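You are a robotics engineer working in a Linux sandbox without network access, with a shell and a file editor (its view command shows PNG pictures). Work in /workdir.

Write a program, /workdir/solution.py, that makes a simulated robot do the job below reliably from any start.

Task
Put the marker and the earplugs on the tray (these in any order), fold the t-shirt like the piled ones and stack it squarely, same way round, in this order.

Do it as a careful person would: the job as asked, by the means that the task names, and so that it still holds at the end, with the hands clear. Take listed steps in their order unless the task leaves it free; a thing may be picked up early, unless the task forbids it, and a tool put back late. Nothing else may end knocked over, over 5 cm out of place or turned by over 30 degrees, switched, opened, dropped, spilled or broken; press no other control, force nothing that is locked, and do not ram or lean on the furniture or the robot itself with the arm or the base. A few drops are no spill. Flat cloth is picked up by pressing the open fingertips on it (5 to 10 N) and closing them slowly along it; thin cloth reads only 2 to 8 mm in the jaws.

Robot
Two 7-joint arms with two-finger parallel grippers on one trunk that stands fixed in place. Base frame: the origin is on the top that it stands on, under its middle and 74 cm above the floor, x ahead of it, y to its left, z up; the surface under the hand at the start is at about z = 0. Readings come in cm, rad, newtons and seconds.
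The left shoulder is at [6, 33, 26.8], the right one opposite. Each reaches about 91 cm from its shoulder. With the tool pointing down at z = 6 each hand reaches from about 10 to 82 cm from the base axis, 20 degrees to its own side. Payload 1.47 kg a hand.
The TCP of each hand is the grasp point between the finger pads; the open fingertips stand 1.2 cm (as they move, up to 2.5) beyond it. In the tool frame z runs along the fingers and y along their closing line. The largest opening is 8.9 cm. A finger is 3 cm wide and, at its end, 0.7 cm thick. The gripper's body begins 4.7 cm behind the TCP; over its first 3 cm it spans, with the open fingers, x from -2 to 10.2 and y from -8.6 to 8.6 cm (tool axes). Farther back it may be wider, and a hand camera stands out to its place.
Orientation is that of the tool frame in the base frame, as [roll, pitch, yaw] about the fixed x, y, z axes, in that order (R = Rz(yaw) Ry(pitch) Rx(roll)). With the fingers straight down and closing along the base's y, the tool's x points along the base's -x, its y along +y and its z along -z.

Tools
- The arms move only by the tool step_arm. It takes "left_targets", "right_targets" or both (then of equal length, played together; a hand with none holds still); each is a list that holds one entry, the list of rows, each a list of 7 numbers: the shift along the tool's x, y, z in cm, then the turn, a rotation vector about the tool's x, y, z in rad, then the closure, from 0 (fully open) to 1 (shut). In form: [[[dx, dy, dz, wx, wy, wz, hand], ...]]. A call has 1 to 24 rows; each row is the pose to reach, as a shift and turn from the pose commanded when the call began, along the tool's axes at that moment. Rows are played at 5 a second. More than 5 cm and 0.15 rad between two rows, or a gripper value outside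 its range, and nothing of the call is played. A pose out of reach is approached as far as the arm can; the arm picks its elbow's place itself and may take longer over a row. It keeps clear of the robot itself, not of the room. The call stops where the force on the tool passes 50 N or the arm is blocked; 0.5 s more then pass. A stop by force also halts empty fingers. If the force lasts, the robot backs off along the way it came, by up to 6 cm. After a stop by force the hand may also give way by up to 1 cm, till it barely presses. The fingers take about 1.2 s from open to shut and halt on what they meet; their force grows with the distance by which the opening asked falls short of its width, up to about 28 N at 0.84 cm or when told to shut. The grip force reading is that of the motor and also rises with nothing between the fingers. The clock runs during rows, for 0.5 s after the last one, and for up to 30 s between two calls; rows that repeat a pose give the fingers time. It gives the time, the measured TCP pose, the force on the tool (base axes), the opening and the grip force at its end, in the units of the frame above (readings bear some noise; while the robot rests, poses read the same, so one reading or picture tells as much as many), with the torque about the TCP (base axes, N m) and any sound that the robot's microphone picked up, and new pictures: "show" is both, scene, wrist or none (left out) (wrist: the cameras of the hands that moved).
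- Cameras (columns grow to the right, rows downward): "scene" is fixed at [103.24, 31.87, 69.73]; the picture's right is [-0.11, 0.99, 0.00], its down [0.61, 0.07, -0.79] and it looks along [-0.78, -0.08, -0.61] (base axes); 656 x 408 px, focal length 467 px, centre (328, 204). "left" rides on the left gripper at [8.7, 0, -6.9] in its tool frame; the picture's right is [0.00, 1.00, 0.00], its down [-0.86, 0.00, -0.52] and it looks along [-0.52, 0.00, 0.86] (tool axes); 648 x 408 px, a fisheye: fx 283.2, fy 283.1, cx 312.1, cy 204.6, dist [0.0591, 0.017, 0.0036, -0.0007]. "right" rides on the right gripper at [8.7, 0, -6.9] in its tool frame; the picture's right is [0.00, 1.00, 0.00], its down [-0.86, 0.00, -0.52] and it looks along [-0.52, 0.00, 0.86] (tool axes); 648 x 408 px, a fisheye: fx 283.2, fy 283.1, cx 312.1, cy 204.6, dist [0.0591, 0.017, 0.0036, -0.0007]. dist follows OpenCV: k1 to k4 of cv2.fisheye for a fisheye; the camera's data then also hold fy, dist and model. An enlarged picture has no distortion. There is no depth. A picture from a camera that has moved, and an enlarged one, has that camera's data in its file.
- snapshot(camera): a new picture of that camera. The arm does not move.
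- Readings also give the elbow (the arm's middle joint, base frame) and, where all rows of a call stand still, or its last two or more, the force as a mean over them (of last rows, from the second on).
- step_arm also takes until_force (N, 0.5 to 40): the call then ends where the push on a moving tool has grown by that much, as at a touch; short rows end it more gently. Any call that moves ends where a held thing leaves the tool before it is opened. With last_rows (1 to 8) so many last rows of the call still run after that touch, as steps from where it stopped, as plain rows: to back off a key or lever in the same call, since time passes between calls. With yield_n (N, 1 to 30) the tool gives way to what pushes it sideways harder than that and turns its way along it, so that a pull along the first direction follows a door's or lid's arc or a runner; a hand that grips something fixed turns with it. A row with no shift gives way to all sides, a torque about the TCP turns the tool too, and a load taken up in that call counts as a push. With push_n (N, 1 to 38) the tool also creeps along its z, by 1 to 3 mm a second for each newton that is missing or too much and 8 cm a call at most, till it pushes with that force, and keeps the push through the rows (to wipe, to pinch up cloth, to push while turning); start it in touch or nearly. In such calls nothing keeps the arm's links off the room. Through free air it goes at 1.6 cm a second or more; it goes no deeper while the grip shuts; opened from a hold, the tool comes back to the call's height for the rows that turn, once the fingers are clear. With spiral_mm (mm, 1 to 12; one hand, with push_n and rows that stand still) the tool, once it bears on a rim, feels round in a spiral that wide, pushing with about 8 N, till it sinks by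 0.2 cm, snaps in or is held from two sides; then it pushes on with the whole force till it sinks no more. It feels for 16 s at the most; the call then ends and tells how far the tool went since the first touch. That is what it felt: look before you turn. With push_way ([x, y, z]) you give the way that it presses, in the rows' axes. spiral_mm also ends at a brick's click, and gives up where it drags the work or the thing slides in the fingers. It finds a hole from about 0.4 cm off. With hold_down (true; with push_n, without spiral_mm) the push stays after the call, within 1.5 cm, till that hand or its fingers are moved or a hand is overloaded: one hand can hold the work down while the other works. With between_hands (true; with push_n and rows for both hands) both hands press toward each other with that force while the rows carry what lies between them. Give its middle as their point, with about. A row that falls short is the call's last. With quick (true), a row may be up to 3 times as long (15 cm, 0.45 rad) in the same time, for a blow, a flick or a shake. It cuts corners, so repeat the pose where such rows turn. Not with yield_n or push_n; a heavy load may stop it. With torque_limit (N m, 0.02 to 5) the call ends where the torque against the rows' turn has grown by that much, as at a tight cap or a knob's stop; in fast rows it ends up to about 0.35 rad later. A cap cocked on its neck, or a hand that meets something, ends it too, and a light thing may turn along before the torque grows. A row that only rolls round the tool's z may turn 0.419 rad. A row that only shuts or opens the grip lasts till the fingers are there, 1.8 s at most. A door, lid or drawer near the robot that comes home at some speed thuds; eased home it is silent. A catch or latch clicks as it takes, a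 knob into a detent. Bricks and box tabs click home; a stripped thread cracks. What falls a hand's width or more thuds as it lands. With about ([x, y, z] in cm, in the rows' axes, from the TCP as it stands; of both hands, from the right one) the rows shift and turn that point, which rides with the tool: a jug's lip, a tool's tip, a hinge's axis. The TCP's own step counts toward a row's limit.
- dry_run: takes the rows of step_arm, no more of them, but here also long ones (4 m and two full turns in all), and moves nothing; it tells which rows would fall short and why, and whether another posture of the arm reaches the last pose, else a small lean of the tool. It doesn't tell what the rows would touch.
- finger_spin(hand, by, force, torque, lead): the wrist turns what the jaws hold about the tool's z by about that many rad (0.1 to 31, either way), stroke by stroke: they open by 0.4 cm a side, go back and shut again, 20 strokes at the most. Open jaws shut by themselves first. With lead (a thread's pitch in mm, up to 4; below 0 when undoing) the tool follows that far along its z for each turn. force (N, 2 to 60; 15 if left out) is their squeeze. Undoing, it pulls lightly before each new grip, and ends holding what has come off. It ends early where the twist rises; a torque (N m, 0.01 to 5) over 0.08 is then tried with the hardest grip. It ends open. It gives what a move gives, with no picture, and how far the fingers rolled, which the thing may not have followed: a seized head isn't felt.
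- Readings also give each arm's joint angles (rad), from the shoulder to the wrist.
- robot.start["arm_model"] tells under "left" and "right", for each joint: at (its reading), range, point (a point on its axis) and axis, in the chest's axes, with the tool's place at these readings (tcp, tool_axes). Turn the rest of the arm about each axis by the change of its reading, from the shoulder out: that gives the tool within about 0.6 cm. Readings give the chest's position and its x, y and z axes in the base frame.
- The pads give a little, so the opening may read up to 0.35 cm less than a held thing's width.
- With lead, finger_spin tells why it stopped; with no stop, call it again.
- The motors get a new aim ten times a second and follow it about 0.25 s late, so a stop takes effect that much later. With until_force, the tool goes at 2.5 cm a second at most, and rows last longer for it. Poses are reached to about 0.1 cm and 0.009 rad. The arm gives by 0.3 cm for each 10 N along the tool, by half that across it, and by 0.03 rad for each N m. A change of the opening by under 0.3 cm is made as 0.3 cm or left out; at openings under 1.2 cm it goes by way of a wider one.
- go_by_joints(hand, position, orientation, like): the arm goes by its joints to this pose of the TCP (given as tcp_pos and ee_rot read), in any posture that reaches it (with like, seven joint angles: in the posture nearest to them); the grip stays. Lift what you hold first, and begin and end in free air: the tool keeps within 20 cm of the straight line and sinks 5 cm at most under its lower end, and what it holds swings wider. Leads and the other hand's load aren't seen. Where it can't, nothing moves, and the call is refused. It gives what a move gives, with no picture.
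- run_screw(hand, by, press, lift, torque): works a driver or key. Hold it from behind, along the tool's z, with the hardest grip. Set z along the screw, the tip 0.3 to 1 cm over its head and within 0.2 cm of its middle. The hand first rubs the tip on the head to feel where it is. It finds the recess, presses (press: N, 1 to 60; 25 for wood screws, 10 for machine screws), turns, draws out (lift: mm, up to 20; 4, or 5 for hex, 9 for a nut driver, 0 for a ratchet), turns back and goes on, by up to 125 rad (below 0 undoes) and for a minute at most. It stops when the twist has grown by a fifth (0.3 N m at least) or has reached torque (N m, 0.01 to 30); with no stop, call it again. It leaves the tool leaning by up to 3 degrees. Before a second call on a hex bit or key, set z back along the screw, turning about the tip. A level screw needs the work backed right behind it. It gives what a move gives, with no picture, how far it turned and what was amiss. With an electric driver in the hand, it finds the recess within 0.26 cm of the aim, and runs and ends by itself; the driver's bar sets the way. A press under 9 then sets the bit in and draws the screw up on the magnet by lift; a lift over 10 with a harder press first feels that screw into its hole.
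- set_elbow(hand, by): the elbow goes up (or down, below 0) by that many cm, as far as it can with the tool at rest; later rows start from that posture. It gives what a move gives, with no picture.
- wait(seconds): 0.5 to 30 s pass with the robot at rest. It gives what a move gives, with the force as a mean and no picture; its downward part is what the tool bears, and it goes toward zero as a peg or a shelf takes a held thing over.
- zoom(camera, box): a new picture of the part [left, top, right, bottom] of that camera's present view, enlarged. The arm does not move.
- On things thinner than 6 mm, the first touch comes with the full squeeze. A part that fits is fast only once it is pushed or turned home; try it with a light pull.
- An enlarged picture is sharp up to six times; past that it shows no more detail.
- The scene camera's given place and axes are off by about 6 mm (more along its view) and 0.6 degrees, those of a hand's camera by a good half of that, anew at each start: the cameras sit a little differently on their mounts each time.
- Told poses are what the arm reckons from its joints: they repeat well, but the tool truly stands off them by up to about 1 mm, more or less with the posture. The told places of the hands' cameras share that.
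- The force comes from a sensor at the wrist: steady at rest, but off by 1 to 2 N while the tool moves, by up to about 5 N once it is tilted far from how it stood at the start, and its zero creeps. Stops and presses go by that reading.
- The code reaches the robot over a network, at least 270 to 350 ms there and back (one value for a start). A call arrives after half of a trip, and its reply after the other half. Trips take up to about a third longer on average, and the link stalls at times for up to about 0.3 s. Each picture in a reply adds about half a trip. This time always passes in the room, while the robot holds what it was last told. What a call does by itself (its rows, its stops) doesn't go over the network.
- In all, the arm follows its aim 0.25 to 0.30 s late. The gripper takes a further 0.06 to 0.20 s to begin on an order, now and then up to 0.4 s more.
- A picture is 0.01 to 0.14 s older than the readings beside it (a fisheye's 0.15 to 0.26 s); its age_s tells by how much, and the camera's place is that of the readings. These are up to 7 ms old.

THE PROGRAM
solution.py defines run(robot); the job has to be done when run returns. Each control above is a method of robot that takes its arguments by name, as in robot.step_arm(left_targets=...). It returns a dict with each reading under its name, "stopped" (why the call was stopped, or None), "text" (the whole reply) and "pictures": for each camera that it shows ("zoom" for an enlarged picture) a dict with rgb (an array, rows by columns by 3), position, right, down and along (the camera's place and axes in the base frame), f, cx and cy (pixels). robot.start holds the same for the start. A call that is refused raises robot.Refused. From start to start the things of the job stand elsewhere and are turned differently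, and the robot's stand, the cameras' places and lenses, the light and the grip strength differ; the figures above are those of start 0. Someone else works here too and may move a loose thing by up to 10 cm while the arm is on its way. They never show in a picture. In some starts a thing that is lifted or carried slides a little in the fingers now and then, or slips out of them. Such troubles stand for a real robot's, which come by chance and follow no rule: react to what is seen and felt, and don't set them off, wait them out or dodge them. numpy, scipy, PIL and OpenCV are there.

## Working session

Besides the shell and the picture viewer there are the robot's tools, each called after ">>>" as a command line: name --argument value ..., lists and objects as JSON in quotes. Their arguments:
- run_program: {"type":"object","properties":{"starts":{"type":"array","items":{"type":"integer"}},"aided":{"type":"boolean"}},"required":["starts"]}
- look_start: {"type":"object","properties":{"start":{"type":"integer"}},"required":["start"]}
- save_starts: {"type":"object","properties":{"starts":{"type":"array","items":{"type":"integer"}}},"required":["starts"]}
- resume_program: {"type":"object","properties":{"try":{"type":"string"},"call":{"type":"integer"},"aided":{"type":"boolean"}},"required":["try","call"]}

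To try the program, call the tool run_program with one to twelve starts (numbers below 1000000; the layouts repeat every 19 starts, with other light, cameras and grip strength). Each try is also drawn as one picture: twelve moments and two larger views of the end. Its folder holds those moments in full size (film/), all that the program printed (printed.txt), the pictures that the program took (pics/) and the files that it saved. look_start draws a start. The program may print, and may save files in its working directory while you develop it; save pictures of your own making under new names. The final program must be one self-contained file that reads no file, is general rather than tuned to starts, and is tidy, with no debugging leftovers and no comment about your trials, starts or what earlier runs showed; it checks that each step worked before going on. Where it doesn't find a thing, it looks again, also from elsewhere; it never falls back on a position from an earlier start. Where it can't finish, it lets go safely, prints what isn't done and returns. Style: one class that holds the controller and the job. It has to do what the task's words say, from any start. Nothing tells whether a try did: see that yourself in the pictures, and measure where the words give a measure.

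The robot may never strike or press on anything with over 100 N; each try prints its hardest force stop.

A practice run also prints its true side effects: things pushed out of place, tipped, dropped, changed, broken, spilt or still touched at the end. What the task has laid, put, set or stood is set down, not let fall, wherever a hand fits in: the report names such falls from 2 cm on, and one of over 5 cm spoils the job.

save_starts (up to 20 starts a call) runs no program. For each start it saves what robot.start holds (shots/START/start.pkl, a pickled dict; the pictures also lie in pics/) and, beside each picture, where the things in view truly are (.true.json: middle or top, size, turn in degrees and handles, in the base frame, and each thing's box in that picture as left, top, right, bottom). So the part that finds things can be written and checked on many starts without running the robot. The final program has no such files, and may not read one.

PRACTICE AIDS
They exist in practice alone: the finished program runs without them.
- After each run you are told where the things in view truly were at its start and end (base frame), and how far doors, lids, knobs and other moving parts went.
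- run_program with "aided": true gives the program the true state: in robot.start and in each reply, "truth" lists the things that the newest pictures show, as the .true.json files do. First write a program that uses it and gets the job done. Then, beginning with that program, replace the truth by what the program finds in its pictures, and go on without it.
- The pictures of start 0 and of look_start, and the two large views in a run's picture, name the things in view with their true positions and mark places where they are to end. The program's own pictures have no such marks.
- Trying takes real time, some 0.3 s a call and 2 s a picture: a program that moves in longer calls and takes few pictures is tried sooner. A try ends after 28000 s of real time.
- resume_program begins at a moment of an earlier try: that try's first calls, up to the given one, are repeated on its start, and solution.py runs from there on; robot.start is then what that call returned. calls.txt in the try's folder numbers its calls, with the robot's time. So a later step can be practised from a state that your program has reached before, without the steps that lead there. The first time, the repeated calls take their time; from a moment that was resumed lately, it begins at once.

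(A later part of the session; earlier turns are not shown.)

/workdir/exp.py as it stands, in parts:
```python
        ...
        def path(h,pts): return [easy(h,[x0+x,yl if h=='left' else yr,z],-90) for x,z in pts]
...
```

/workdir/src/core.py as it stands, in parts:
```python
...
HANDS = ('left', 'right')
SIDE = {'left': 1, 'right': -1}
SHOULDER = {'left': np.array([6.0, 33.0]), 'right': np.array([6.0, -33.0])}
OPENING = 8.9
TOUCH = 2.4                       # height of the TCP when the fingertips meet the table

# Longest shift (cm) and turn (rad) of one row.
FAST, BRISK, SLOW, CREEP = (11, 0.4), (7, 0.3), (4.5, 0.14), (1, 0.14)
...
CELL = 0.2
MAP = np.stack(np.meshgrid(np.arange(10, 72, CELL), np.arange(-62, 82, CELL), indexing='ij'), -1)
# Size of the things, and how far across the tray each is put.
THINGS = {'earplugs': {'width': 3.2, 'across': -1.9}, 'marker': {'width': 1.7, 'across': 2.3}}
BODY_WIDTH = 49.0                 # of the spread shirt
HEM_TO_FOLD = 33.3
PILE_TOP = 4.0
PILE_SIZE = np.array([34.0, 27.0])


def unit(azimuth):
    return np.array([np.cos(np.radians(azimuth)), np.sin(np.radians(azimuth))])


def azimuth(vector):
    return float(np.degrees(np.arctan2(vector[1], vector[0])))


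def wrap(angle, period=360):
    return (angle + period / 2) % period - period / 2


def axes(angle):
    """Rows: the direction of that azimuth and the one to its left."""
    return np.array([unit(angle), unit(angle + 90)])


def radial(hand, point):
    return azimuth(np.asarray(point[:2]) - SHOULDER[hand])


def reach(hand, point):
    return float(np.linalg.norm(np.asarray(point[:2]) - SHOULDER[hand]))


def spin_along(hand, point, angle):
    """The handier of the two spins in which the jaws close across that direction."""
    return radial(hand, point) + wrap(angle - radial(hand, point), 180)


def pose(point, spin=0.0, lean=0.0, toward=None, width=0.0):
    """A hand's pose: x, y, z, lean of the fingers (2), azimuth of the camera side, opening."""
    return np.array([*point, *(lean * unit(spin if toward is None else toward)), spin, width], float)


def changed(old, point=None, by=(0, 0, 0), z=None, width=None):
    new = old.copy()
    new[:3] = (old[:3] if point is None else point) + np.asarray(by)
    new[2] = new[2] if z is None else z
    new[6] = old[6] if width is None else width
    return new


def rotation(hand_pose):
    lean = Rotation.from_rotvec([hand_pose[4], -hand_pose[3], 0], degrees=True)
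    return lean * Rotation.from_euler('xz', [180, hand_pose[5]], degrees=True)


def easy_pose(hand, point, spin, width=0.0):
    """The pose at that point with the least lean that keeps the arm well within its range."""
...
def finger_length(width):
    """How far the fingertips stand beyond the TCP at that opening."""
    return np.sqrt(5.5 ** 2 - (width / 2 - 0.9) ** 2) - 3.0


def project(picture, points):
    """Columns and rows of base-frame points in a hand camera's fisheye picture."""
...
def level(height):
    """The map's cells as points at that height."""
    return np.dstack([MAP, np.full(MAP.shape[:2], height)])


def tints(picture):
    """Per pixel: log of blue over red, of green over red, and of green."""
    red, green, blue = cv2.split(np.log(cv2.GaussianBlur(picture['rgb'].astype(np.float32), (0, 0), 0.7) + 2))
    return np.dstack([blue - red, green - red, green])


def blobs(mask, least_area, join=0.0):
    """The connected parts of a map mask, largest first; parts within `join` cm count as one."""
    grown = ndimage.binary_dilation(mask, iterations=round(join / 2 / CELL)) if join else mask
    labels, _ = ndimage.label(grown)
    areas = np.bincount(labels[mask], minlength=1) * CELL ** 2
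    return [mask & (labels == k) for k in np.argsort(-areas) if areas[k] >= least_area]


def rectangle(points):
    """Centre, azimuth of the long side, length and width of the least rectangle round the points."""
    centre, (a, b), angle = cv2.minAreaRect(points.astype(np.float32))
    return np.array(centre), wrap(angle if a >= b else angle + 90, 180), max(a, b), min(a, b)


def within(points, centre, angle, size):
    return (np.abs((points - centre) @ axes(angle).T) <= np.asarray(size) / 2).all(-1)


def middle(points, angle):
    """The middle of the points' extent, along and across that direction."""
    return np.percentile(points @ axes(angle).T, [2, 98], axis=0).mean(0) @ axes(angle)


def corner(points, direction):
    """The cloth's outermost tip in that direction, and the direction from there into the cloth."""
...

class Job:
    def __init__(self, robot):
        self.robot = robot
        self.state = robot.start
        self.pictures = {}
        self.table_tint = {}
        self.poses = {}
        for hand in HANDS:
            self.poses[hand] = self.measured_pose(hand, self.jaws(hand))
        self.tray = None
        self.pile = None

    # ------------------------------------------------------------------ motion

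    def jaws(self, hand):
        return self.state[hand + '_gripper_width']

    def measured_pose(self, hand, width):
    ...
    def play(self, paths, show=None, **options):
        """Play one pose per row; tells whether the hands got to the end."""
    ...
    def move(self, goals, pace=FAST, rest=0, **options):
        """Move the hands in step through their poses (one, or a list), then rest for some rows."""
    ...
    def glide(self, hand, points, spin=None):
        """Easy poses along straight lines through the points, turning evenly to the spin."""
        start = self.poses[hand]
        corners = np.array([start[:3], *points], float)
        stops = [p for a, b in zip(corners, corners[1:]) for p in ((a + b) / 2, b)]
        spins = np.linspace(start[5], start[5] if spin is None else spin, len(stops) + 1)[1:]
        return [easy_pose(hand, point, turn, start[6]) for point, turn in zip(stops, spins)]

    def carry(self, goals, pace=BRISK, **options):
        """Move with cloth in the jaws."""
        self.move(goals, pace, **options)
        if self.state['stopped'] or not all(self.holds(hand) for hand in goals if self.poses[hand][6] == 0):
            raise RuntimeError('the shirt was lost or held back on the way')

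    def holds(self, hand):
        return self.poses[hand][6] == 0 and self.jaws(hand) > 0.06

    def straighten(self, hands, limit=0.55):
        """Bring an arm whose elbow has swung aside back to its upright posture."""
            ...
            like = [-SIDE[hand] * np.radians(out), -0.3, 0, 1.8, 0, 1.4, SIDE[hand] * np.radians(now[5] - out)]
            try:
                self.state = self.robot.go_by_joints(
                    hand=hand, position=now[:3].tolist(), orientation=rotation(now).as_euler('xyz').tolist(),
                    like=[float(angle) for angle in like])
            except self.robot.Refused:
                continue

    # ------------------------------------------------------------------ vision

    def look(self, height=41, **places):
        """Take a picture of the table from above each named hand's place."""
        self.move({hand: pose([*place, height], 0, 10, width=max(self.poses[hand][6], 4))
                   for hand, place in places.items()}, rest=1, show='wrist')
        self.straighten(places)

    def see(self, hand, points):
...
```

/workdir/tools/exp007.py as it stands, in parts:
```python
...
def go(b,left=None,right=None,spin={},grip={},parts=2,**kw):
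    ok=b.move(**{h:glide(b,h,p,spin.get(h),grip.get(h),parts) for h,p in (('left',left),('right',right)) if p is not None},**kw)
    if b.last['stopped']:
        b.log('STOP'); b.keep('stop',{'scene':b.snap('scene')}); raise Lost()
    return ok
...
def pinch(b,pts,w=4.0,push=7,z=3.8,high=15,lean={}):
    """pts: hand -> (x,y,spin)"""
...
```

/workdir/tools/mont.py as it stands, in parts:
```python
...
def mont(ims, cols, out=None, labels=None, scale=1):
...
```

View /workdir/view/a.png

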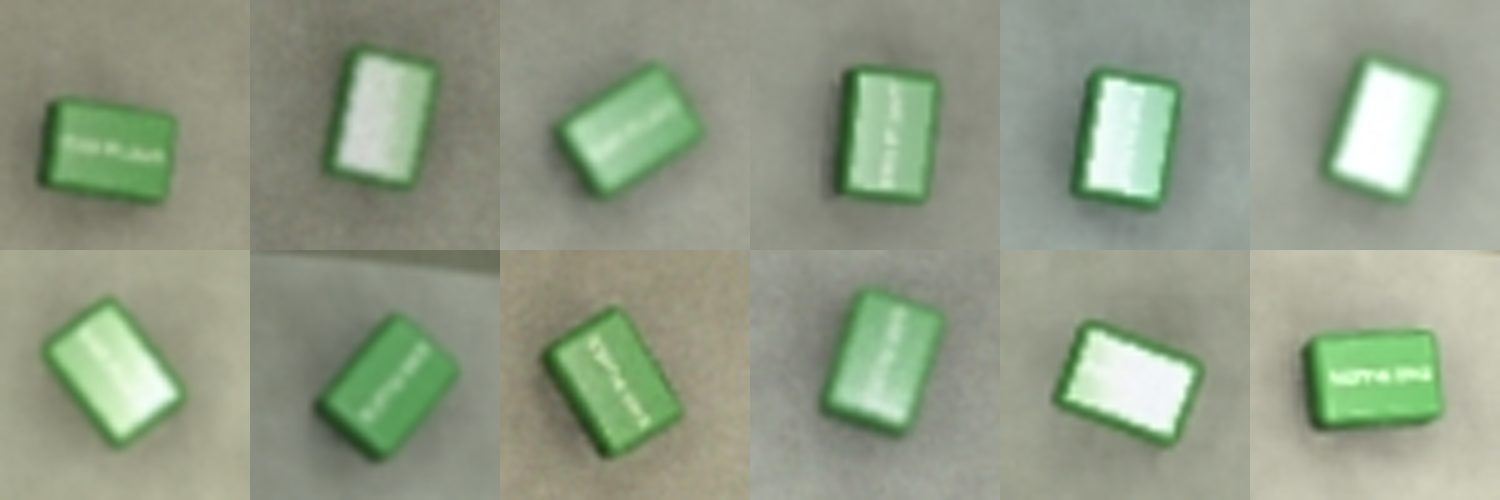

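```bash
cd /workdir && cat > /tmp/g.py <<'E'
import sys,glob,pickle,json,re; sys.path.insert(0,'/workdir/src')
from core import *
for k in range(19):
    T={}
    for c in ('scene','left','right'):
        for t in json.load(open(f'shots/{k}/pics/000_{c}.true.json'))['things']:
            if 'folded' in t['name']:
                if t['centre'][2]>2: T['pile']=t
            else: T[t['name']]=t
    for f in glob.glob(f'runs/007_start{k}/001_start.pkl'):
        for t in pickle.load(open(f,'rb'))['truth']:
            if 'folded' in t['name']:
                if t['centre'][2]>2: T['pile']=t
            else: T[t['name']]=t
    s=f'{k} '
    if 'pile' in T:
        p=T['pile']; m=within(MAP,p['centre'][:2],p['yaw']-90,(37,28.6)); P=MAP[m]
        s+=f"pile {np.round(p['centre'][:2])} {p['yaw']} ymax {P[:,1].max():.0f} at40 {P[abs(P[:,0]-40)<2,1].max():.0f} "
    for n in T:
        if 'tray' in n:
            p=T[n]; P=MAP[within(MAP,p['centre'][:2],p['yaw'],(17,11))]; s+=f"tray {np.round(p['centre'][:2])} ymin {P[:,1].min():.0f} "
        if 'basket' in n:
            p=T[n]; P=MAP[within(MAP,p['centre'][:2],p['yaw'],p['size'][:2])]; s+=f"basket xmax {P[:,0].max():.0f} ymin {P[:,1].min():.0f} "
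        if 'blue t' in n: s+=f"heap {np.round(T[n]['centre'][:2])} "
    print(s)
E
python3 /tmp/g.py
```

```text
0 pile [ 40. -27.] 97.0 ymax -11 at40 -12 tray [48. 56.] ymin 46 heap [29. 18.] basket xmax 34 ymin 42 
1 pile [ 36. -28.] 85.0 ymax -12 at40 -14 tray [43. 60.] ymin 52 heap [30. 16.] basket xmax 27 ymin 47 
2 pile [ 39. -32.] 81.0 ymax -15 at40 -17 tray [48. 56.] ymin 46 heap [29. 18.] basket xmax 33 ymin 42 
3 pile [ 36. -34.] 76.0 ymax -16 at40 -20 tray [51. 50.] ymin 40 heap [30. 10.] basket xmax 36 ymin 45 
4 pile [ 38. -33.] 84.0 ymax -17 at40 -19 tray [49. 47.] ymin 38 heap [29. 18.] basket xmax 31 ymin 45 
5 pile [ 40. -28.] 99.0 ymax -11 at40 -13 tray [46. 65.] ymin 55 heap [30. 16.] basket xmax 29 ymin 48 
6 pile [ 37. -24.] 106.0 ymax -5 at40 -8 tray [47. 66.] ymin 57 heap [30. 20.] basket xmax 27 ymin 56 
7 pile [ 42. -28.] 92.0 ymax -13 at40 -14 tray [51. 63.] ymin 54 heap [30. 16.] basket xmax 39 ymin 43 
8 pile [ 37. -30.] 99.0 ymax -13 at40 -14 tray [43. 56.] ymin 51 heap [29. 18.] basket xmax 31 ymin 44 
9 pile [ 40. -32.] 92.0 ymax -18 at40 -18 tray [45. 62.] ymin 57 heap [29. 18.] basket xmax 32 ymin 45 
10 pile [ 42. -29.] 90.0 ymax -15 at40 -15 tray [48. 51.] ymin 41 heap [30. 16.] basket xmax 33 ymin 48 
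11 pile [ 37. -27.] 98.0 ymax -10 at40 -12 tray [43. 55.] ymin 46 heap [29. 18.] basket xmax 31 ymin 46 
12 tray [50. 56.] ymin 48 heap [29. 18.] basket xmax 32 ymin 47 
13 tray [49. 59.] ymin 50 heap [30. 16.] basket xmax 35 ymin 44 
14 tray [44. 58.] ymin 48 heap [29. 18.] basket xmax 28 ymin 48 
15 tray [46. 52.] ymin 44 heap [30. 16.] basket xmax 32 ymin 45 
16 tray [44. 49.] ymin 40 heap [30. 16.] basket xmax 30 ymin 47 
17 tray [44. 53.] ymin 43 heap [29. 18.] basket xmax 32 ymin 43 
18 tray [51. 57.] ymin 48 heap [30. 10.] basket xmax 38 ymin 43 
```

```bash
cd /workdir && python3 - <<'E'
s=open('src/core.py').read()
a=s.index("    # ------------------------------------------------------------------ vision")
s=s[:a]
s=s.replace("""BODY_WIDTH = 49.0                 # of the spread shirt
HEM_TO_FOLD = 33.3
PILE_TOP = 4.0
PILE_SIZE = np.array([34.0, 27.0])
""","""LOOKOUTS = [(41, 30), (46, 48), (46, 10), (38, 62), (36, -4)]

# The shirt: its outline from a sleeve's cuff over the shoulder to the neck, and where it folds.
SLEEVE_OUTLINE = np.array([(0, 12), (0, 0), (19, -1), (34, -1.5), (37, 3), (41, 6)], float)
BODY_WIDTH = 49.0
HEM_TO_FOLD = 33.3
SIDE_FOLD = 12.0                  # from the shirt's middle line to where its side is taken
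PILE_TOP = 4.0
PILE_SIZE = (37.0, 28.5)

# The sweep over the pile: how far each hand is from the line where it ends, and how high.
SWEEP = {'left': [(7, 52), (19.5, 40), (31, 28), (17, 16.5), (3, 5.5), (0.3, 3.8)],
         'right': [(13, 46), (24, 38), (36, 27), (19.5, 16.5), (3, 5.5), (0.3, 3.8)]}
""")
s=s.replace("""class Job:""",'''def fit_line(along, across):
    """Slope and offset of the straight line through most of the points."""
    keep = np.abs(across - np.median(across)) < 6
    for _ in range(3):
        line = np.polyfit(along[keep], across[keep], 1)
        error = np.abs(across - np.polyval(line, along))
        keep = error <= max(0.6, np.percentile(error, 70))
    return line


def match_sleeve(cloth):
    """Best fit of SLEEVE_OUTLINE to the cloth's edge: misfit, the sleeve's tip, the way into it, handedness."""
    depth = (ndimage.distance_transform_edt(cloth) - ndimage.distance_transform_edt(~cloth)) * CELL
    marks, wanted = [], []
    for start, end in zip(SLEEVE_OUTLINE, SLEEVE_OUTLINE[1:]):
        length = np.linalg.norm(end - start)
        inward = unit(azimuth(end - start) + 90)
        for share in np.arange(1.5, length - 1, 3) / length:
            marks += [start + share * (end - start) + side * inward for side in (1, -1)]
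            wanted += [1, -1]
    rim = MAP[(depth > 0) & (depth < 1.2 * CELL)][::3]
    best = (np.inf, None, None, 0)
    for handedness in (1, -1):
        for angle in range(0, 360, 3):
            cells = np.rint((rim[:, None] + (np.array(marks) * [1, handedness]) @ axes(angle) - MAP[0, 0]) / CELL)
            rows, columns = np.clip(cells, 0, np.array(cloth.shape) - 1).astype(int).T
            misfit = np.sqrt(np.mean(np.minimum((depth[rows, columns].T - wanted) ** 2, 16), axis=1))
            if misfit.min() < best[0]:
                best = (misfit.min(), rim[misfit.argmin()], unit(angle + 45 * handedness), handedness)
    misfit, tip, inward, handedness = best
    points = MAP[cloth]
    return (misfit, *corner(points[np.linalg.norm(points - tip, axis=1) < 9], -inward), handedness)


class Job:''')
s=s.replace("""        self.tray = None
        self.pile = None
""","""        self.tray = None
        self.pile = None
        self.lane = None
        self.left_to_do = ['put the earplugs on the tray', 'put the marker on the tray', 'fold and stack the t-shirt']
""")
s+='''    def pinch(self, spots, width=4.0, rows=4, clear=15):
        """Press each hand's open fingertips on the cloth at its (point, spin) and close them along it."""
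        above = {hand: pose([*point, clear], spin, width=width) for hand, (point, spin) in spots.items()}
        on_pile = {hand: within(point, *self.pile, np.add(PILE_SIZE, 3)) for hand, (point, _) in spots.items()}
        self.move({hand: [start, changed(start, z=TOUCH + 1.4 + PILE_TOP * on_pile[hand])]
                   for hand, start in above.items()})
        widths = [width] * 7 + list(np.linspace(width, 0, rows + 1)[1:])
        self.play({hand: [changed(self.poses[hand], by=(0, 0, finger_length(w) - finger_length(width)), width=w)
                          for w in widths] for hand in spots}, push_n=8)
        for hand in spots:
            self.poses[hand] = self.measured_pose(hand, 0.0)
        return all(self.holds(hand) for hand in spots)

    def pinch_tip(self, hand, tip, inward, clear=15):
        point = tip + 2.8 * inward
        if self.pinch({hand: (point, spin_along(hand, point, azimuth(inward)))}, clear=clear):
            return True
        self.let_go([hand])
        return False

    def let_go(self, hands):
        """Open the jaws, draw the fingers back along themselves and rise."""
        self.move({hand: changed(self.poses[hand], by=(0, 0, 0.1), width=4.0) for hand in hands}, SLOW, rest=3)
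        ways = {}
        for hand in hands:
            now = self.poses[hand]
            back = now[:3] - 5 * rotation(now).apply([0, 0, 1])
            outward = unit(radial(hand, back)) * np.clip(34 - reach(hand, back), 0, 12)
            ways[hand] = [changed(now, back), easy_pose(hand, back + [*outward, 7], now[5], now[6])]
        self.move(ways, BRISK)

    def stretch(self, force, most):
        """Draw the hands apart until the cloth between them is taut; gives their distance."""
        apart = unit(azimuth(self.poses['left'][:2] - self.poses['right'][:2]))
        self.move({hand: changed(self.poses[hand], by=(*(SIDE[hand] * most * apart), 0)) for hand in HANDS},
                  CREEP, until_force=force)
        if not all(self.holds(hand) for hand in HANDS):
            raise RuntimeError('the shirt slipped out when drawn taut')
        return float(np.linalg.norm(self.poses['left'][:3] - self.poses['right'][:3]))

    def carry_both(self, sides, path, **options):
        """Carry the cloth with both hands along a path of (x, z), each at its own y."""
        self.carry({hand: self.glide(hand, [(x, y, z) for x, z in path]) for hand, y in zip(HANDS, sides)}, **options)

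    # ------------------------------------------------------------------ vision

    def look(self, height=41, **places):
        """Take a picture of the table from above each named hand's place."""
        goals = {}
        for hand, place in places.items():
            point = SHOULDER[hand] + unit(radial(hand, place)) * np.clip(reach(hand, place), 31, 58)
            goals[hand] = pose([*point, height], 0, 10, width=min(self.poses[hand][6], 4))
        self.move(goals, rest=2, show='wrist')
        self.straighten(places)

    def see(self, hand, points):
        """What the hand's latest picture shows at these points, as a mask for each kind of thing."""
        picture = self.pictures[hand]
        columns, rows = project(picture, points)
        found = cv2.remap(tints(picture), columns, rows, cv2.INTER_LINEAR, borderValue=(np.nan,) * 3)
        below = rows - picture['cy'] - 18
        fingers = np.abs(columns - picture['cx']) < 28 + 10 * self.poses[hand][6] + 0.75 * below
        found[(below > 0) & fingers | (below > 130)] = np.nan
        seen = np.isfinite(found[..., 0])
        if hand not in self.table_tint:
            self.table_tint[hand] = np.median(found[seen & within(points[..., :2], (35, 10), 0, (46, 124))], axis=0)
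        blue, green, light = np.moveaxis(found - self.table_tint[hand], -1, 0)
        return {'seen': seen,
                'cloth': (blue > 0.3) & (green > 0.17) & (green < blue + 0.05),
                'print': (green > 0.17) & (blue < green - 0.4) & (light > -0.6),
                'tray': (green < -0.36) & (blue < -0.6),
                'marker': (green > -0.33) & (green < 0.05) & (blue < -0.6),
                'earplugs': (green > 0.12) & (blue < green - 0.08) & (blue > -0.45),
                'dark': (light < -1.1) & (blue > -0.5)}

    def search(self, hand, finder, places, name):
        """Look from one place after another until the finder finds its thing."""
        for place in places:
            self.look(**{hand: place})
            found = finder(hand)
            if found is not None:
                return found
        raise RuntimeError(f'the {name} was not found')

    def find_tray(self, hand):
        for part in blobs(self.see(hand, level(2.8))['tray'], 50, join=3):
            centre, angle, length, width = rectangle(MAP[part])
            if 15 < length < 20 and 9.5 < width < 13.5:
                return centre, angle
        return None

    def find_earplugs(self, hand):
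        masks = self.see(hand, level(1.2))
        cloth = ndimage.binary_fill_holes(ndimage.binary_opening(masks['cloth'], iterations=3))
        for part in blobs(masks['earplugs'] & ~ndimage.binary_dilation(cloth, iterations=4), 2, join=1.6):
            centre, angle, length, width = rectangle(MAP[part])
            if 3.5 < length < 7 and 2 < width < 5.5:
                return centre, angle
        return None

    def find_marker(self, hand):
        masks = self.see(hand, level(0.9))
        for part in blobs(ndimage.binary_opening(masks['marker'], iterations=2), 6):
            centre, angle, length, width = rectangle(MAP[part])
            if 6.5 < length < 10.5 and width < 3:
                ends = [sign * unit(angle) for sign in (1, -1)]
                cap = max(ends, key=lambda end: masks['dark'][within(MAP, centre + 6.3 * end, angle, (3, 1.2))].sum())
                return centre + 2 * cap, angle
        return None

    def find_pile(self, hand):
        """Middle of the pile's top shirt, told by its print, and the azimuth from its collar to its fold."""
        masks = self.see(hand, level(PILE_TOP))
        solid = ndimage.binary_opening(ndimage.binary_fill_holes(masks['cloth'] | masks['print']), iterations=2)
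        for part in blobs(solid, 650):
            centre, angle, length, width = rectangle(MAP[part])
            letters = MAP[part & masks['print']]
            filled = part[within(MAP, centre, angle, (length, width)) & masks['seen']].mean()
            if filled > 0.88 and 31 < length < 40 and len(letters) * CELL ** 2 > 20:
                return middle(letters, angle) - 1.4 * unit(angle), angle
        return None

    def find_shirt(self, hands):
        """Masks of the loose shirt and of its print: what all these hands' cameras agree on, less the pile."""
        views = [self.see(hand, level(0.5)) for hand in hands]
        letters = np.any([view['print'] for view in views], axis=0)
        shirt = np.any([view['seen'] for view in views], axis=0) & ~within(MAP, *self.pile, np.add(PILE_SIZE, 3))
        for view in views:
            shirt &= ndimage.binary_fill_holes(view['cloth'] | view['print'] | ~view['seen']) & (
                view['seen'] | (len(views) > 1)) & ~(view['seen'] & ndimage.binary_opening(
                    ~(view['cloth'] | view['print']) & view['seen'], iterations=10))
        parts = blobs(ndimage.binary_opening(shirt, iterations=2), 40)
        if not parts:
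            raise RuntimeError('the t-shirt was not found')
        return parts[0], parts[0] & letters

    # ------------------------------------------------------------------ the marker and the earplugs

    def put_on_tray(self, name, finder, taken_side=0):
        """Put a thing on the tray, beside what lies at `taken_side` across it; gives its own side."""
        for _ in range(6):
            centre, angle = self.search('left', finder, LOOKOUTS, name)
            self.tray = self.find_tray('left') or self.tray
            half = (THINGS[name]['length'] / 2 - 1) * unit(angle)
            if within(np.array([centre + half, centre - half]), *self.tray, (16.5, 10.5)).all():
                return 1 if (centre - self.tray[0]) @ self.across_tray() > 0 else -1
            if self.pick(name, finder, centre, angle):
                self.set_on_tray(name, -taken_side or -1)
        raise RuntimeError(f'the {name} could not be put on the tray')

    def across_tray(self):
        return unit(90 + wrap(self.tray[1], 180))

    def pick(self, name, finder, centre, angle):
        width = THINGS[name]['width']
        for _ in range(4):
            self.move({'left': pose([*centre, 16], spin_along('left', centre, angle), width=width + 2.8)},
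                      rest=2, show='wrist')
            found = finder('left')
            if found is None:
                return False
            moved = np.linalg.norm(found[0] - centre) > 2 or abs(wrap(found[1] - angle, 180)) > 15
            centre, angle = found
            if not moved:
                break
        spin = self.poses['left'][5] + wrap(angle - self.poses['left'][5], 180)
        grasp = pose([*centre, 6], spin, width=width + 2.8)
        self.move({'left': grasp}, BRISK)
        self.move({'left': changed(grasp, z=TOUCH + 0.4)}, CREEP, until_force=6)
        self.move({'left': changed(self.poses['left'], width=0.0)}, SLOW)
        if width - 0.5 < self.jaws('left') < width + 1.5:
            return True
        self.open_and_rise(width + 2.8)
        return False

    def open_and_rise(self, width):
        self.move({'left': changed(self.poses['left'], width=width)}, SLOW)
        self.move({'left': changed(self.poses['left'], z=18)}, BRISK)

    def set_on_tray(self, name, side):
        """Carry the held thing low to the tray, and lower it until it bears."""
        for _ in range(3):
            now = self.poses['left']
            spot = self.tray[0] + side * THINGS[name]['across'] * self.across_tray()
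            above = pose([*spot, 7.3], spin_along('left', spot, self.tray[1]))
            halfway = (changed(now, z=7.3) + above) / 2
            halfway[0] = max(halfway[0], 52) if abs(now[1] - above[1]) > 20 else halfway[0]
            self.move({'left': [changed(now, z=max(now[2], 7.3)), halfway, above]}, SLOW, rest=2, show='wrist')
            if not self.holds('left'):
                self.open_and_rise(4.0)
                return
            masks = self.see('left', level(2.8))
            expected = within(MAP, *self.tray, (17, 11)) & masks['seen']
            if (masks['tray'] & ~expected).sum() < 0.08 * expected.sum() and masks['tray'][expected].mean() > 0.5:
                break
            self.tray = self.search('left', self.find_tray, LOOKOUTS, 'tray')
        self.move({'left': changed(above, z=5)}, SLOW)
        self.move({'left': changed(above, z=TOUCH + 0.4)}, CREEP, until_force=3)
        self.open_and_rise(max(self.jaws('left'), THINGS[name]['width']) + 1.2)

    # ------------------------------------------------------------------ getting hold of both sleeves

    def free_to_pinch(self, hand, points):
        """Which points the hand can press on, well clear of the tray, the pile and the table's edge."""
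        distance = np.linalg.norm(points - SHOULDER[hand], axis=-1)
        return ((distance > 21) & (distance < 72) & (points[..., 0] > 15) & (points[..., 0] < 62)
                & (points[..., 1] < self.lane + 28) & ~within(points, *self.tray, (25, 19))
                & ~within(points, *self.pile, np.add(PILE_SIZE, 6)))

    def take_any_tip(self):
        """The left hand takes the part of the lying shirt that sticks out farthest."""
        for _ in range(4):
            self.look(left=(41, self.lane + 16), right=(38, self.lane - 16))
            x, y = MAP[self.find_shirt(HANDS)[0]].mean(0)
            self.look(left=(x + 8, y + 14), right=(x - 6, y - 13))
            points = MAP[self.find_shirt(HANDS)[0]]
            offsets = points - points.mean(0)
            farthest = offsets[(np.linalg.norm(offsets, axis=1) * self.free_to_pinch('left', points)).argmax()]
            near = np.linalg.norm(offsets - farthest, axis=1) < 6
            self.move({'right': pose([42, -30, 34], 0, 10, width=4.0)})
            if self.pinch_tip('left', *corner(points[near], unit(azimuth(farthest))), clear=19):
                return
        raise RuntimeError('the t-shirt could not be picked up')

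    def take_lowest_tip(self):
        """Hang the shirt from the left hand, trail its end over the table, and take that with the right."""
        top = np.array([44.0, self.lane - 14, 88])
        end = np.array([35.0, self.lane + 32])
        for height in (62, 49, 36):
            now = self.poses['left'][:3]
            rise = [*(0.4 * now[:2] + 0.6 * top[:2]), max(now[2], 35)]
            self.carry({'left': self.glide('left', [rise, top], radial('left', top)),
                        'right': pose([42, -36, 34], 0, 10, width=4.0)}, rest=3)
            self.carry({'left': self.glide('left', [[*end, height]], 0)}, SLOW)
            self.look(36, right=(40, self.lane - 4))
            tip, inward = corner(MAP[self.find_shirt(['right'])[0]], unit(azimuth(top[:2] - end)))
            if end[1] - tip[1] > 18 and self.free_to_pinch('right', tip):
                if self.pinch_tip('right', tip, inward):
                    return
                break
        raise RuntimeError('the hanging end of the t-shirt could not be taken')

    def spread(self, centre, height, span):
        """Lift the cloth between both hands clear of the table and draw it taut; gives its span."""
        ways = {}
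        for hand in HANDS:
            now = self.poses[hand]
            ways[hand] = self.glide(hand, [[*now[:2], max(now[2], 25)], [52, centre + SIDE[hand] * span / 2, height]], 0)
        self.carry(ways)
        return self.stretch(2, (82 - span) / 2)

    def lay_slantwise(self):
        """Lay what hangs between a sleeve and the far hem corner on the table; the right hand lets go."""
        left = self.lane + 29
        span = min(np.linalg.norm(self.poses['left'][:3] - self.poses['right'][:3]) - 3, 64)
        span = self.spread(left - 35, 60, span)
        self.carry_both((left, left - span + 3), [(55, 50), (34, 28)])
        self.carry({'right': self.glide('right', [[28, left - span + 13, 16]])})
        self.move({'right': changed(self.poses['right'], by=(0, 0, 0.1), width=4.0)}, SLOW, rest=3)
        self.look(right=(41, left - 38))

    def take_sleeves(self):
        """One round toward holding the shirt by both sleeve tips; tells whether that was reached."""
        if not self.holds('left'):
            self.take_any_tip()
        self.take_lowest_tip()
        self.lay_slantwise()
        shirt, letters = self.find_shirt(['right'])
        misfit, tip, inward, handedness = match_sleeve(shirt)
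        if misfit > 1.3:
            raise RuntimeError('no sleeve lies open')
        if handedness == 1 and letters.sum() * CELL ** 2 < 2:
            return self.pinch_tip('right', tip, inward)
        self.carry({'left': self.glide('left', [[30, self.lane + 18, 12]]), 'right': pose([42, -30, 34], 0, 10, width=4.0)})
        self.let_go(['left'])
        self.pinch_tip('left', tip, inward)
        return False

    # ------------------------------------------------------------------ folding

    def lay_open(self):
        """Draw the shirt by its sleeves over the table's edge, so that it lies flat with the hem hanging."""
        span = self.spread(self.lane, 66, 62)
        if not 63 < span < 78:
            raise RuntimeError('the hands do not hold the sleeve tips')
        left, right = self.lane + span / 2 - 0.7, self.lane - span / 2 + 0.7
        self.carry_both((left, right), [(70, 56), (66, 30), (30, 14)])
        self.carry({'left': pose([27, left - 6, 12], 0, 25, 180), 'right': pose([27, right + 5, 9], 0, 20, 200)}, SLOW)
        self.let_go(HANDS)

    def find_fold_line(self):
        """Where the line that halves the open shirt meets its side edges, and the shirt's direction."""
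        self.look(left=(43, self.lane + 15), right=(43, self.lane - 15))
        xs, ys = MAP[:, 0, 0], MAP[0, :, 1]
        shirts = {hand: self.find_shirt([hand])[0] for hand in HANDS}
        edges = {}
        for hand, shirt in shirts.items():
            rows = np.flatnonzero((xs > 40) & (xs < 59) & shirt.any(1))
            if len(rows) < 60:
                raise RuntimeError('the shirt does not lie open')
            outermost = np.array([SIDE[hand] * (SIDE[hand] * ys[shirt[row]]).max() for row in rows])
            edges[hand] = fit_line(xs[rows], outermost)
        slope = edges['left'][0]
        width = np.polyval(edges['left'] - edges['right'], 50)
        if abs(slope) > 0.25 or not BODY_WIDTH - 6 < width < BODY_WIDTH + 4:
            raise RuntimeError('the shirt does not lie straight')
        centre = np.polyval(edges['left'], 62) - BODY_WIDTH / 2
        brink = MAP[shirts['left'] & (np.abs(MAP[..., 1] - centre - 12) < 8)][:, 0].max()
        hem = self.find_hem(brink, centre)
        spots = {}
        for hand in HANDS:
            x = brink + np.polyval(hem, centre + SIDE[hand] * 22) - 1.8 - HEM_TO_FOLD
            inside = 2.2 if hand == 'left' else min(width, BODY_WIDTH) - 2.2
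            spots[hand] = np.array([x, np.polyval(edges['left'], x) - inside])
        if not all(34 < spot[0] < 50 for spot in spots.values()):
            raise RuntimeError('the hem is not where it should be')
        return spots

    def find_hem(self, brink, centre):
        """How deep the hem hangs below the table's edge, as a line over y, seen from beyond the edge."""
        view = pose([brink + 6.5, centre + 8, 4], width=4.0)
        self.move({'left': [changed(view, z=20), view]}, rest=2, show='wrist')
        ys, depths = np.arange(centre - 19, centre + 21, CELL), np.arange(0, 28, CELL)
        masks = self.see('left', np.stack(np.broadcast_arrays(brink, ys, -depths[:, None]), -1))
        self.move({'left': changed(view, z=20)})
        first_bare = (~masks['cloth']).argmax(0)
        clear = masks['seen'][first_bare, np.arange(len(ys))]
        if clear.sum() < 40:
            raise RuntimeError('the hem was not found')
        return fit_line(ys[clear], depths[first_bare][clear])

    def fold_in_half(self):
        """Lift the shirt by its middle line and lay it down double, collar on top and toward the robot."""
        spots = self.find_fold_line()
        if not self.pinch({hand: (spot, -90 * SIDE[hand]) for hand, spot in spots.items()}, width=5.0):
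            raise RuntimeError('the sides of the shirt could not be taken')
        centre = self.lane - 9
        self.carry({hand: self.glide(hand, [[42, self.lane + SIDE[hand] * 21, 24], [40, centre + SIDE[hand] * 21, 52]])
                    for hand in HANDS})
        half = self.stretch(1.5, 5) / 2 - 0.4
        sides = centre + half, centre - half
        self.carry_both(sides, [(23, 46), (23, 40)], rest=2)
        self.carry_both(sides, [(52, 10)], pace=SLOW)
        self.carry({'left': pose([57, sides[0], 3.8], -90, 25, 180), 'right': pose([57, sides[1], 7], 90, 25, 180)}, SLOW)
        self.let_go(HANDS)
        return centre

    def find_half_fold(self, centre):
        """The middle of the doubled shirt, the azimuth from its collar to its fold, and its length."""
        self.look(43, left=(41, centre + 38), right=(35, centre + 4))
        shirt, letters = self.find_shirt(['right'])
        words = blobs(letters, 25, join=2)
        if not words:
            raise RuntimeError('the print does not show on the doubled shirt')
        xs, ys = MAP[:, 0, 0], MAP[0, :, 1]
        columns = np.flatnonzero((np.abs(ys - MAP[words[0]][:, 1].mean() - 6) < 14) & shirt.any(0))
        fold = fit_line(ys[columns], np.array([xs[shirt[:, column]].max() for column in columns]))
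        angle = -np.degrees(np.arctan(fold[0]))
        origin = middle(MAP[words[0]], angle)
        along, across = ((MAP[shirt] - origin) @ axes(angle).T).T
        collar = along[np.abs(across) < 10].min()
        end = (np.polyval(fold, origin[1]) - origin[0]) * unit(angle)[0]
        if abs(angle) > 15 or not 32.5 < end - collar < 39:
            raise RuntimeError('the shirt is not folded in half')
        return origin + (collar + end) / 2 * unit(angle), angle, end - collar

    def take_side(self, centre, angle, length):
        """Pinch all four layers at both ends of the line where the left side is to turn under."""
        stations = {'left': 7.5 - length / 2, 'right': length / 2 - 2.5}
        spots = {hand: (centre + np.array([station, SIDE_FOLD]) @ axes(angle), angle) for hand, station in stations.items()}
        for width in (5.5, 6.5, 5.0):
            self.pinch(spots, width, rows=8)
            spots = {hand: spot for hand, spot in spots.items() if self.jaws(hand) < 0.5}
            if not spots:
                return stations
            self.let_go(list(spots))
        raise RuntimeError('the layers of the shirt could not be taken together')

    def sweep_pose(self, hand, station, offset, height):
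        centre, angle = self.pile
        point = [*(centre + np.array([station, SIDE_FOLD - offset]) @ axes(angle)), height + PILE_TOP]
        goal = easy_pose(hand, point, angle)
        return changed(goal, by=[0, 0, -2] - 2 * rotation(goal).apply([0, 0, 1]))

    def lay_on_pile(self, stations):
        """Hang the shirt by its side line and sweep it over the pile and back, so both sides go under."""
        self.carry({hand: self.glide(hand, [self.poses[hand][:3] + [1, -4, 20], self.poses[hand][:3] + [2, -12, 58]])
                    for hand in HANDS})
        sweep = {hand: [self.sweep_pose(hand, stations[hand], *stop) for stop in SWEEP[hand]] for hand in HANDS}
        self.carry({hand: self.sweep_pose(hand, stations[hand], 2, 57) for hand in HANDS}, SLOW, rest=4)
        self.carry({hand: way[:3] for hand, way in sweep.items()}, SLOW)
        self.carry({hand: way[3:] for hand, way in sweep.items()}, SLOW)
        self.let_go(HANDS)

    def put_down(self):
        """Lay whatever the hands still hold on the free middle of the table, and open them."""
        holding = [hand for hand in HANDS if self.holds(hand)]
        empty = [hand for hand in HANDS if hand not in holding and self.poses[hand][6] == 0]
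        if empty:
            self.let_go(empty)
        if holding == ['left']:
            return
        if holding:
            self.move({hand: self.glide(hand, [[46, self.lane + SIDE[hand] * 16, 55], [32, self.lane + SIDE[hand] * 16, 10]], 0)
                       for hand in holding}, BRISK)
            self.let_go(holding)

    def fold_and_stack(self):
        for _ in range(ROUNDS):
            try:
                if self.take_sleeves():
                    self.lay_open()
                    self.lay_on_pile(self.take_side(*self.find_half_fold(self.fold_in_half())))
                    self.look(43, left=(41, 20), right=self.pile[0] - [3, 0])
                    return
            except RuntimeError as trouble:
                print('Starting the shirt over:', trouble)
                self.put_down()
        raise RuntimeError('no attempt at the t-shirt worked')

    def survey(self):
        self.look(left=LOOKOUTS[0], right=(35, -28))
        self.pile = self.find_pile('right') or self.search('right', self.find_pile, [(36, -18), (36, -38), (42, -28)], 'pile')
        self.tray = self.find_tray('left') or self.search('left', self.find_tray, LOOKOUTS[1:], 'tray')

    def choose_lane(self):
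        """The y of the strip between pile and tray on which the shirt is spread."""
        beside = within(MAP, *self.pile, PILE_SIZE) & (np.abs(MAP[..., 0] - 41) < 4)
        tray = within(MAP, *self.tray, (17, 11))
        self.lane = min(MAP[beside][:, 1].max() + BODY_WIDTH / 2 + 4, MAP[tray][:, 1].min() - BODY_WIDTH / 2 - 2.5)

    def run(self):
        try:
            self.survey()
            side = self.put_on_tray('earplugs', self.find_earplugs)
            self.left_to_do.pop(0)
            self.put_on_tray('marker', self.find_marker, side)
            self.left_to_do.pop(0)
            self.choose_lane()
            self.fold_and_stack()
            self.left_to_do.pop(0)
        except RuntimeError as trouble:
            print(f'Stopped, as {trouble}. Not done: {", ".join(self.left_to_do)}.')


def run(robot):
    Job(robot).run()
'''
s=s.replace("""THINGS = {'earplugs': {'width': 3.2, 'across': -1.9}, 'marker': {'width': 1.7, 'across': 2.3}}""",
"""THINGS = {'earplugs': {'length': 4.5, 'width': 3.2, 'across': 1.9},
          'marker': {'length': 12.4, 'width': 1.7, 'across': 2.3}}""")
s=s.replace("OPENING = 8.9\n","OPENING = 8.9\nROUNDS = 2\n")
# simpler, clearer shirt mask
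a=s.index("        for view in views:\n            shirt &="); b=s.index("        parts = blobs(ndimage.binary_opening(shirt")
s=s[:a]+"""        for view in views:
            shirt &= ndimage.binary_fill_holes(view['cloth'] | view['print']) | ~view['seen']
"""+s[b:]
open('src/core.py','w').write(s)
E
cat > /tmp/v3.py <<'E'
import sys,glob,pickle,time; sys.path.insert(0,'/workdir/src'); sys.path.insert(0,'/workdir/tools')
from core import *; from mont import mont
class R: start=pickle.load(open('/workdir/shots/0/start.pkl','rb'))
ims=[];L=[]
px=lambda p:tuple(int(v) for v in ((p-MAP[0,0])/CELL)[::-1])
for k in range(12):
    d=pickle.load(open(f'/workdir/runs/007_start{k}/001_start.pkl','rb')); j=Job(R); j.pictures=d['pictures']
    for h in HANDS: j.see(h,level(0))
    print(k,j.find_earplugs('left'))
    T={('pile' if 'folded' in t['name'] and t['centre'][2]>2 else t['name']):t for t in d['truth']}
    j.pile=(np.array(T['pile']['centre'][:2]),T['pile']['yaw']-90)
    d=pickle.load(open(glob.glob(f'/workdir/runs/007_start{k}/*free.pkl')[0],'rb')); j.pictures=d['pictures']; j.poses['right'][6]=4
    sh,le=j.find_shirt(['right']); t0=time.time(); m=match_sleeve(sh); print(k,m,le.sum(),time.time()-t0)
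    im=np.zeros(sh.shape+(3,),np.uint8); im[sh]=(255,100,0); im[le]=(0,255,0)
    cv2.circle(im,px(m[1]+2.8*m[2]),4,(0,0,255),-1); cv2.circle(im,px(m[1]),3,(0,255,255),-1); ims.append(im[:,150:600]); L.append(f'{k} {m[0]:.2f} {m[3]}')
mont(ims,4,'/workdir/view/a.png',L)
E
python3 /tmp/v3.py
```

```text
0 (array([50.79999924, 23.59999847]), -90.0)
0 (np.float64(0.4563923616173758), array([54.28888889, -6.93333333]), array([-0.62734335,  0.77874278]), 1) 0 0.09239935874938965
1 (array([48.73846817, 28.3923111 ]), -11.309921264648438)
1 (np.float64(1.156070751498305), array([20.6   , 75.7625]), array([-0.99301495,  0.11798863]), 1) 0 0.08400654792785645
2 (array([53.20769501, 25.83846092]), -56.30989074707031)
2 (np.float64(0.5093234117058084), array([56.88333333, -5.28333333]), array([-0.75758975,  0.65273101]), 1) 0 0.09196591377258301
3 (array([48.4634552 , 25.26137924]), -4.763671875)
3 (np.float64(0.7106813833931405), array([53.76, -7.44]), array([-0.70803814,  0.70617419]), 1) 263 0.09713935852050781
4 (array([51.9216156, 28.2297287]), -9.462348937988281)
4 (np.float64(0.36715422888510096), array([54.08333333, -9.08333333]), array([-0.67352816,  0.73916157]), 1) 0 0.09506869316101074
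5 (array([48.43000412, 29.09000206]), -18.434890747070312)
5 (np.float64(1.1973200020511), array([18.24, 76.68]), array([ 0.52359601, -0.85196668]), -1) 0 0.07093501091003418
6 (array([51.69512177, 34.25609589]), 38.65978240966797)
6 (np.float64(0.7904140097281578), array([54.4       , -5.58181818]), array([-0.43122689,  0.90224352]), 1) 0 0.09172463417053223
7 (array([57.32439423, 21.18048668]), -38.65978240966797)
7 (np.float64(1.19000493179574), array([16.8 , 69.48]), array([0.3929311 , 0.91956792]), -1) 0 0.09482240676879883
8 (array([52.72307587, 24.61538506]), 33.690067291259766)
8 (np.float64(0.7870796292973211), array([ 51.78181818, -10.8       ]), array([-0.57817076,  0.81591579]), 1) 0 0.08888816833496094
9 (array([57.69000626, 29.57000351]), -18.43492889404297)
9 (np.float64(1.3653072457602884), array([36.92,  2.36]), array([-0.6427634 ,  0.76606476]), 1) 0 0.08466172218322754
10 (array([48.62000656, 31.36000061]), 71.56499481201172)
10 (np.float64(0.7771236073715934), array([56.6       , -4.42857143]), array([-0.61391043,  0.78937569]), 1) 0 0.09180998802185059
11 (array([57.0492363, 22.1061573]), -82.87495851516724)
11 (np.float64(0.6559096666409053), array([52.72307692, -8.63076923]), array([-0.69289177,  0.72104161]), 1) 0 0.09052586555480957
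```

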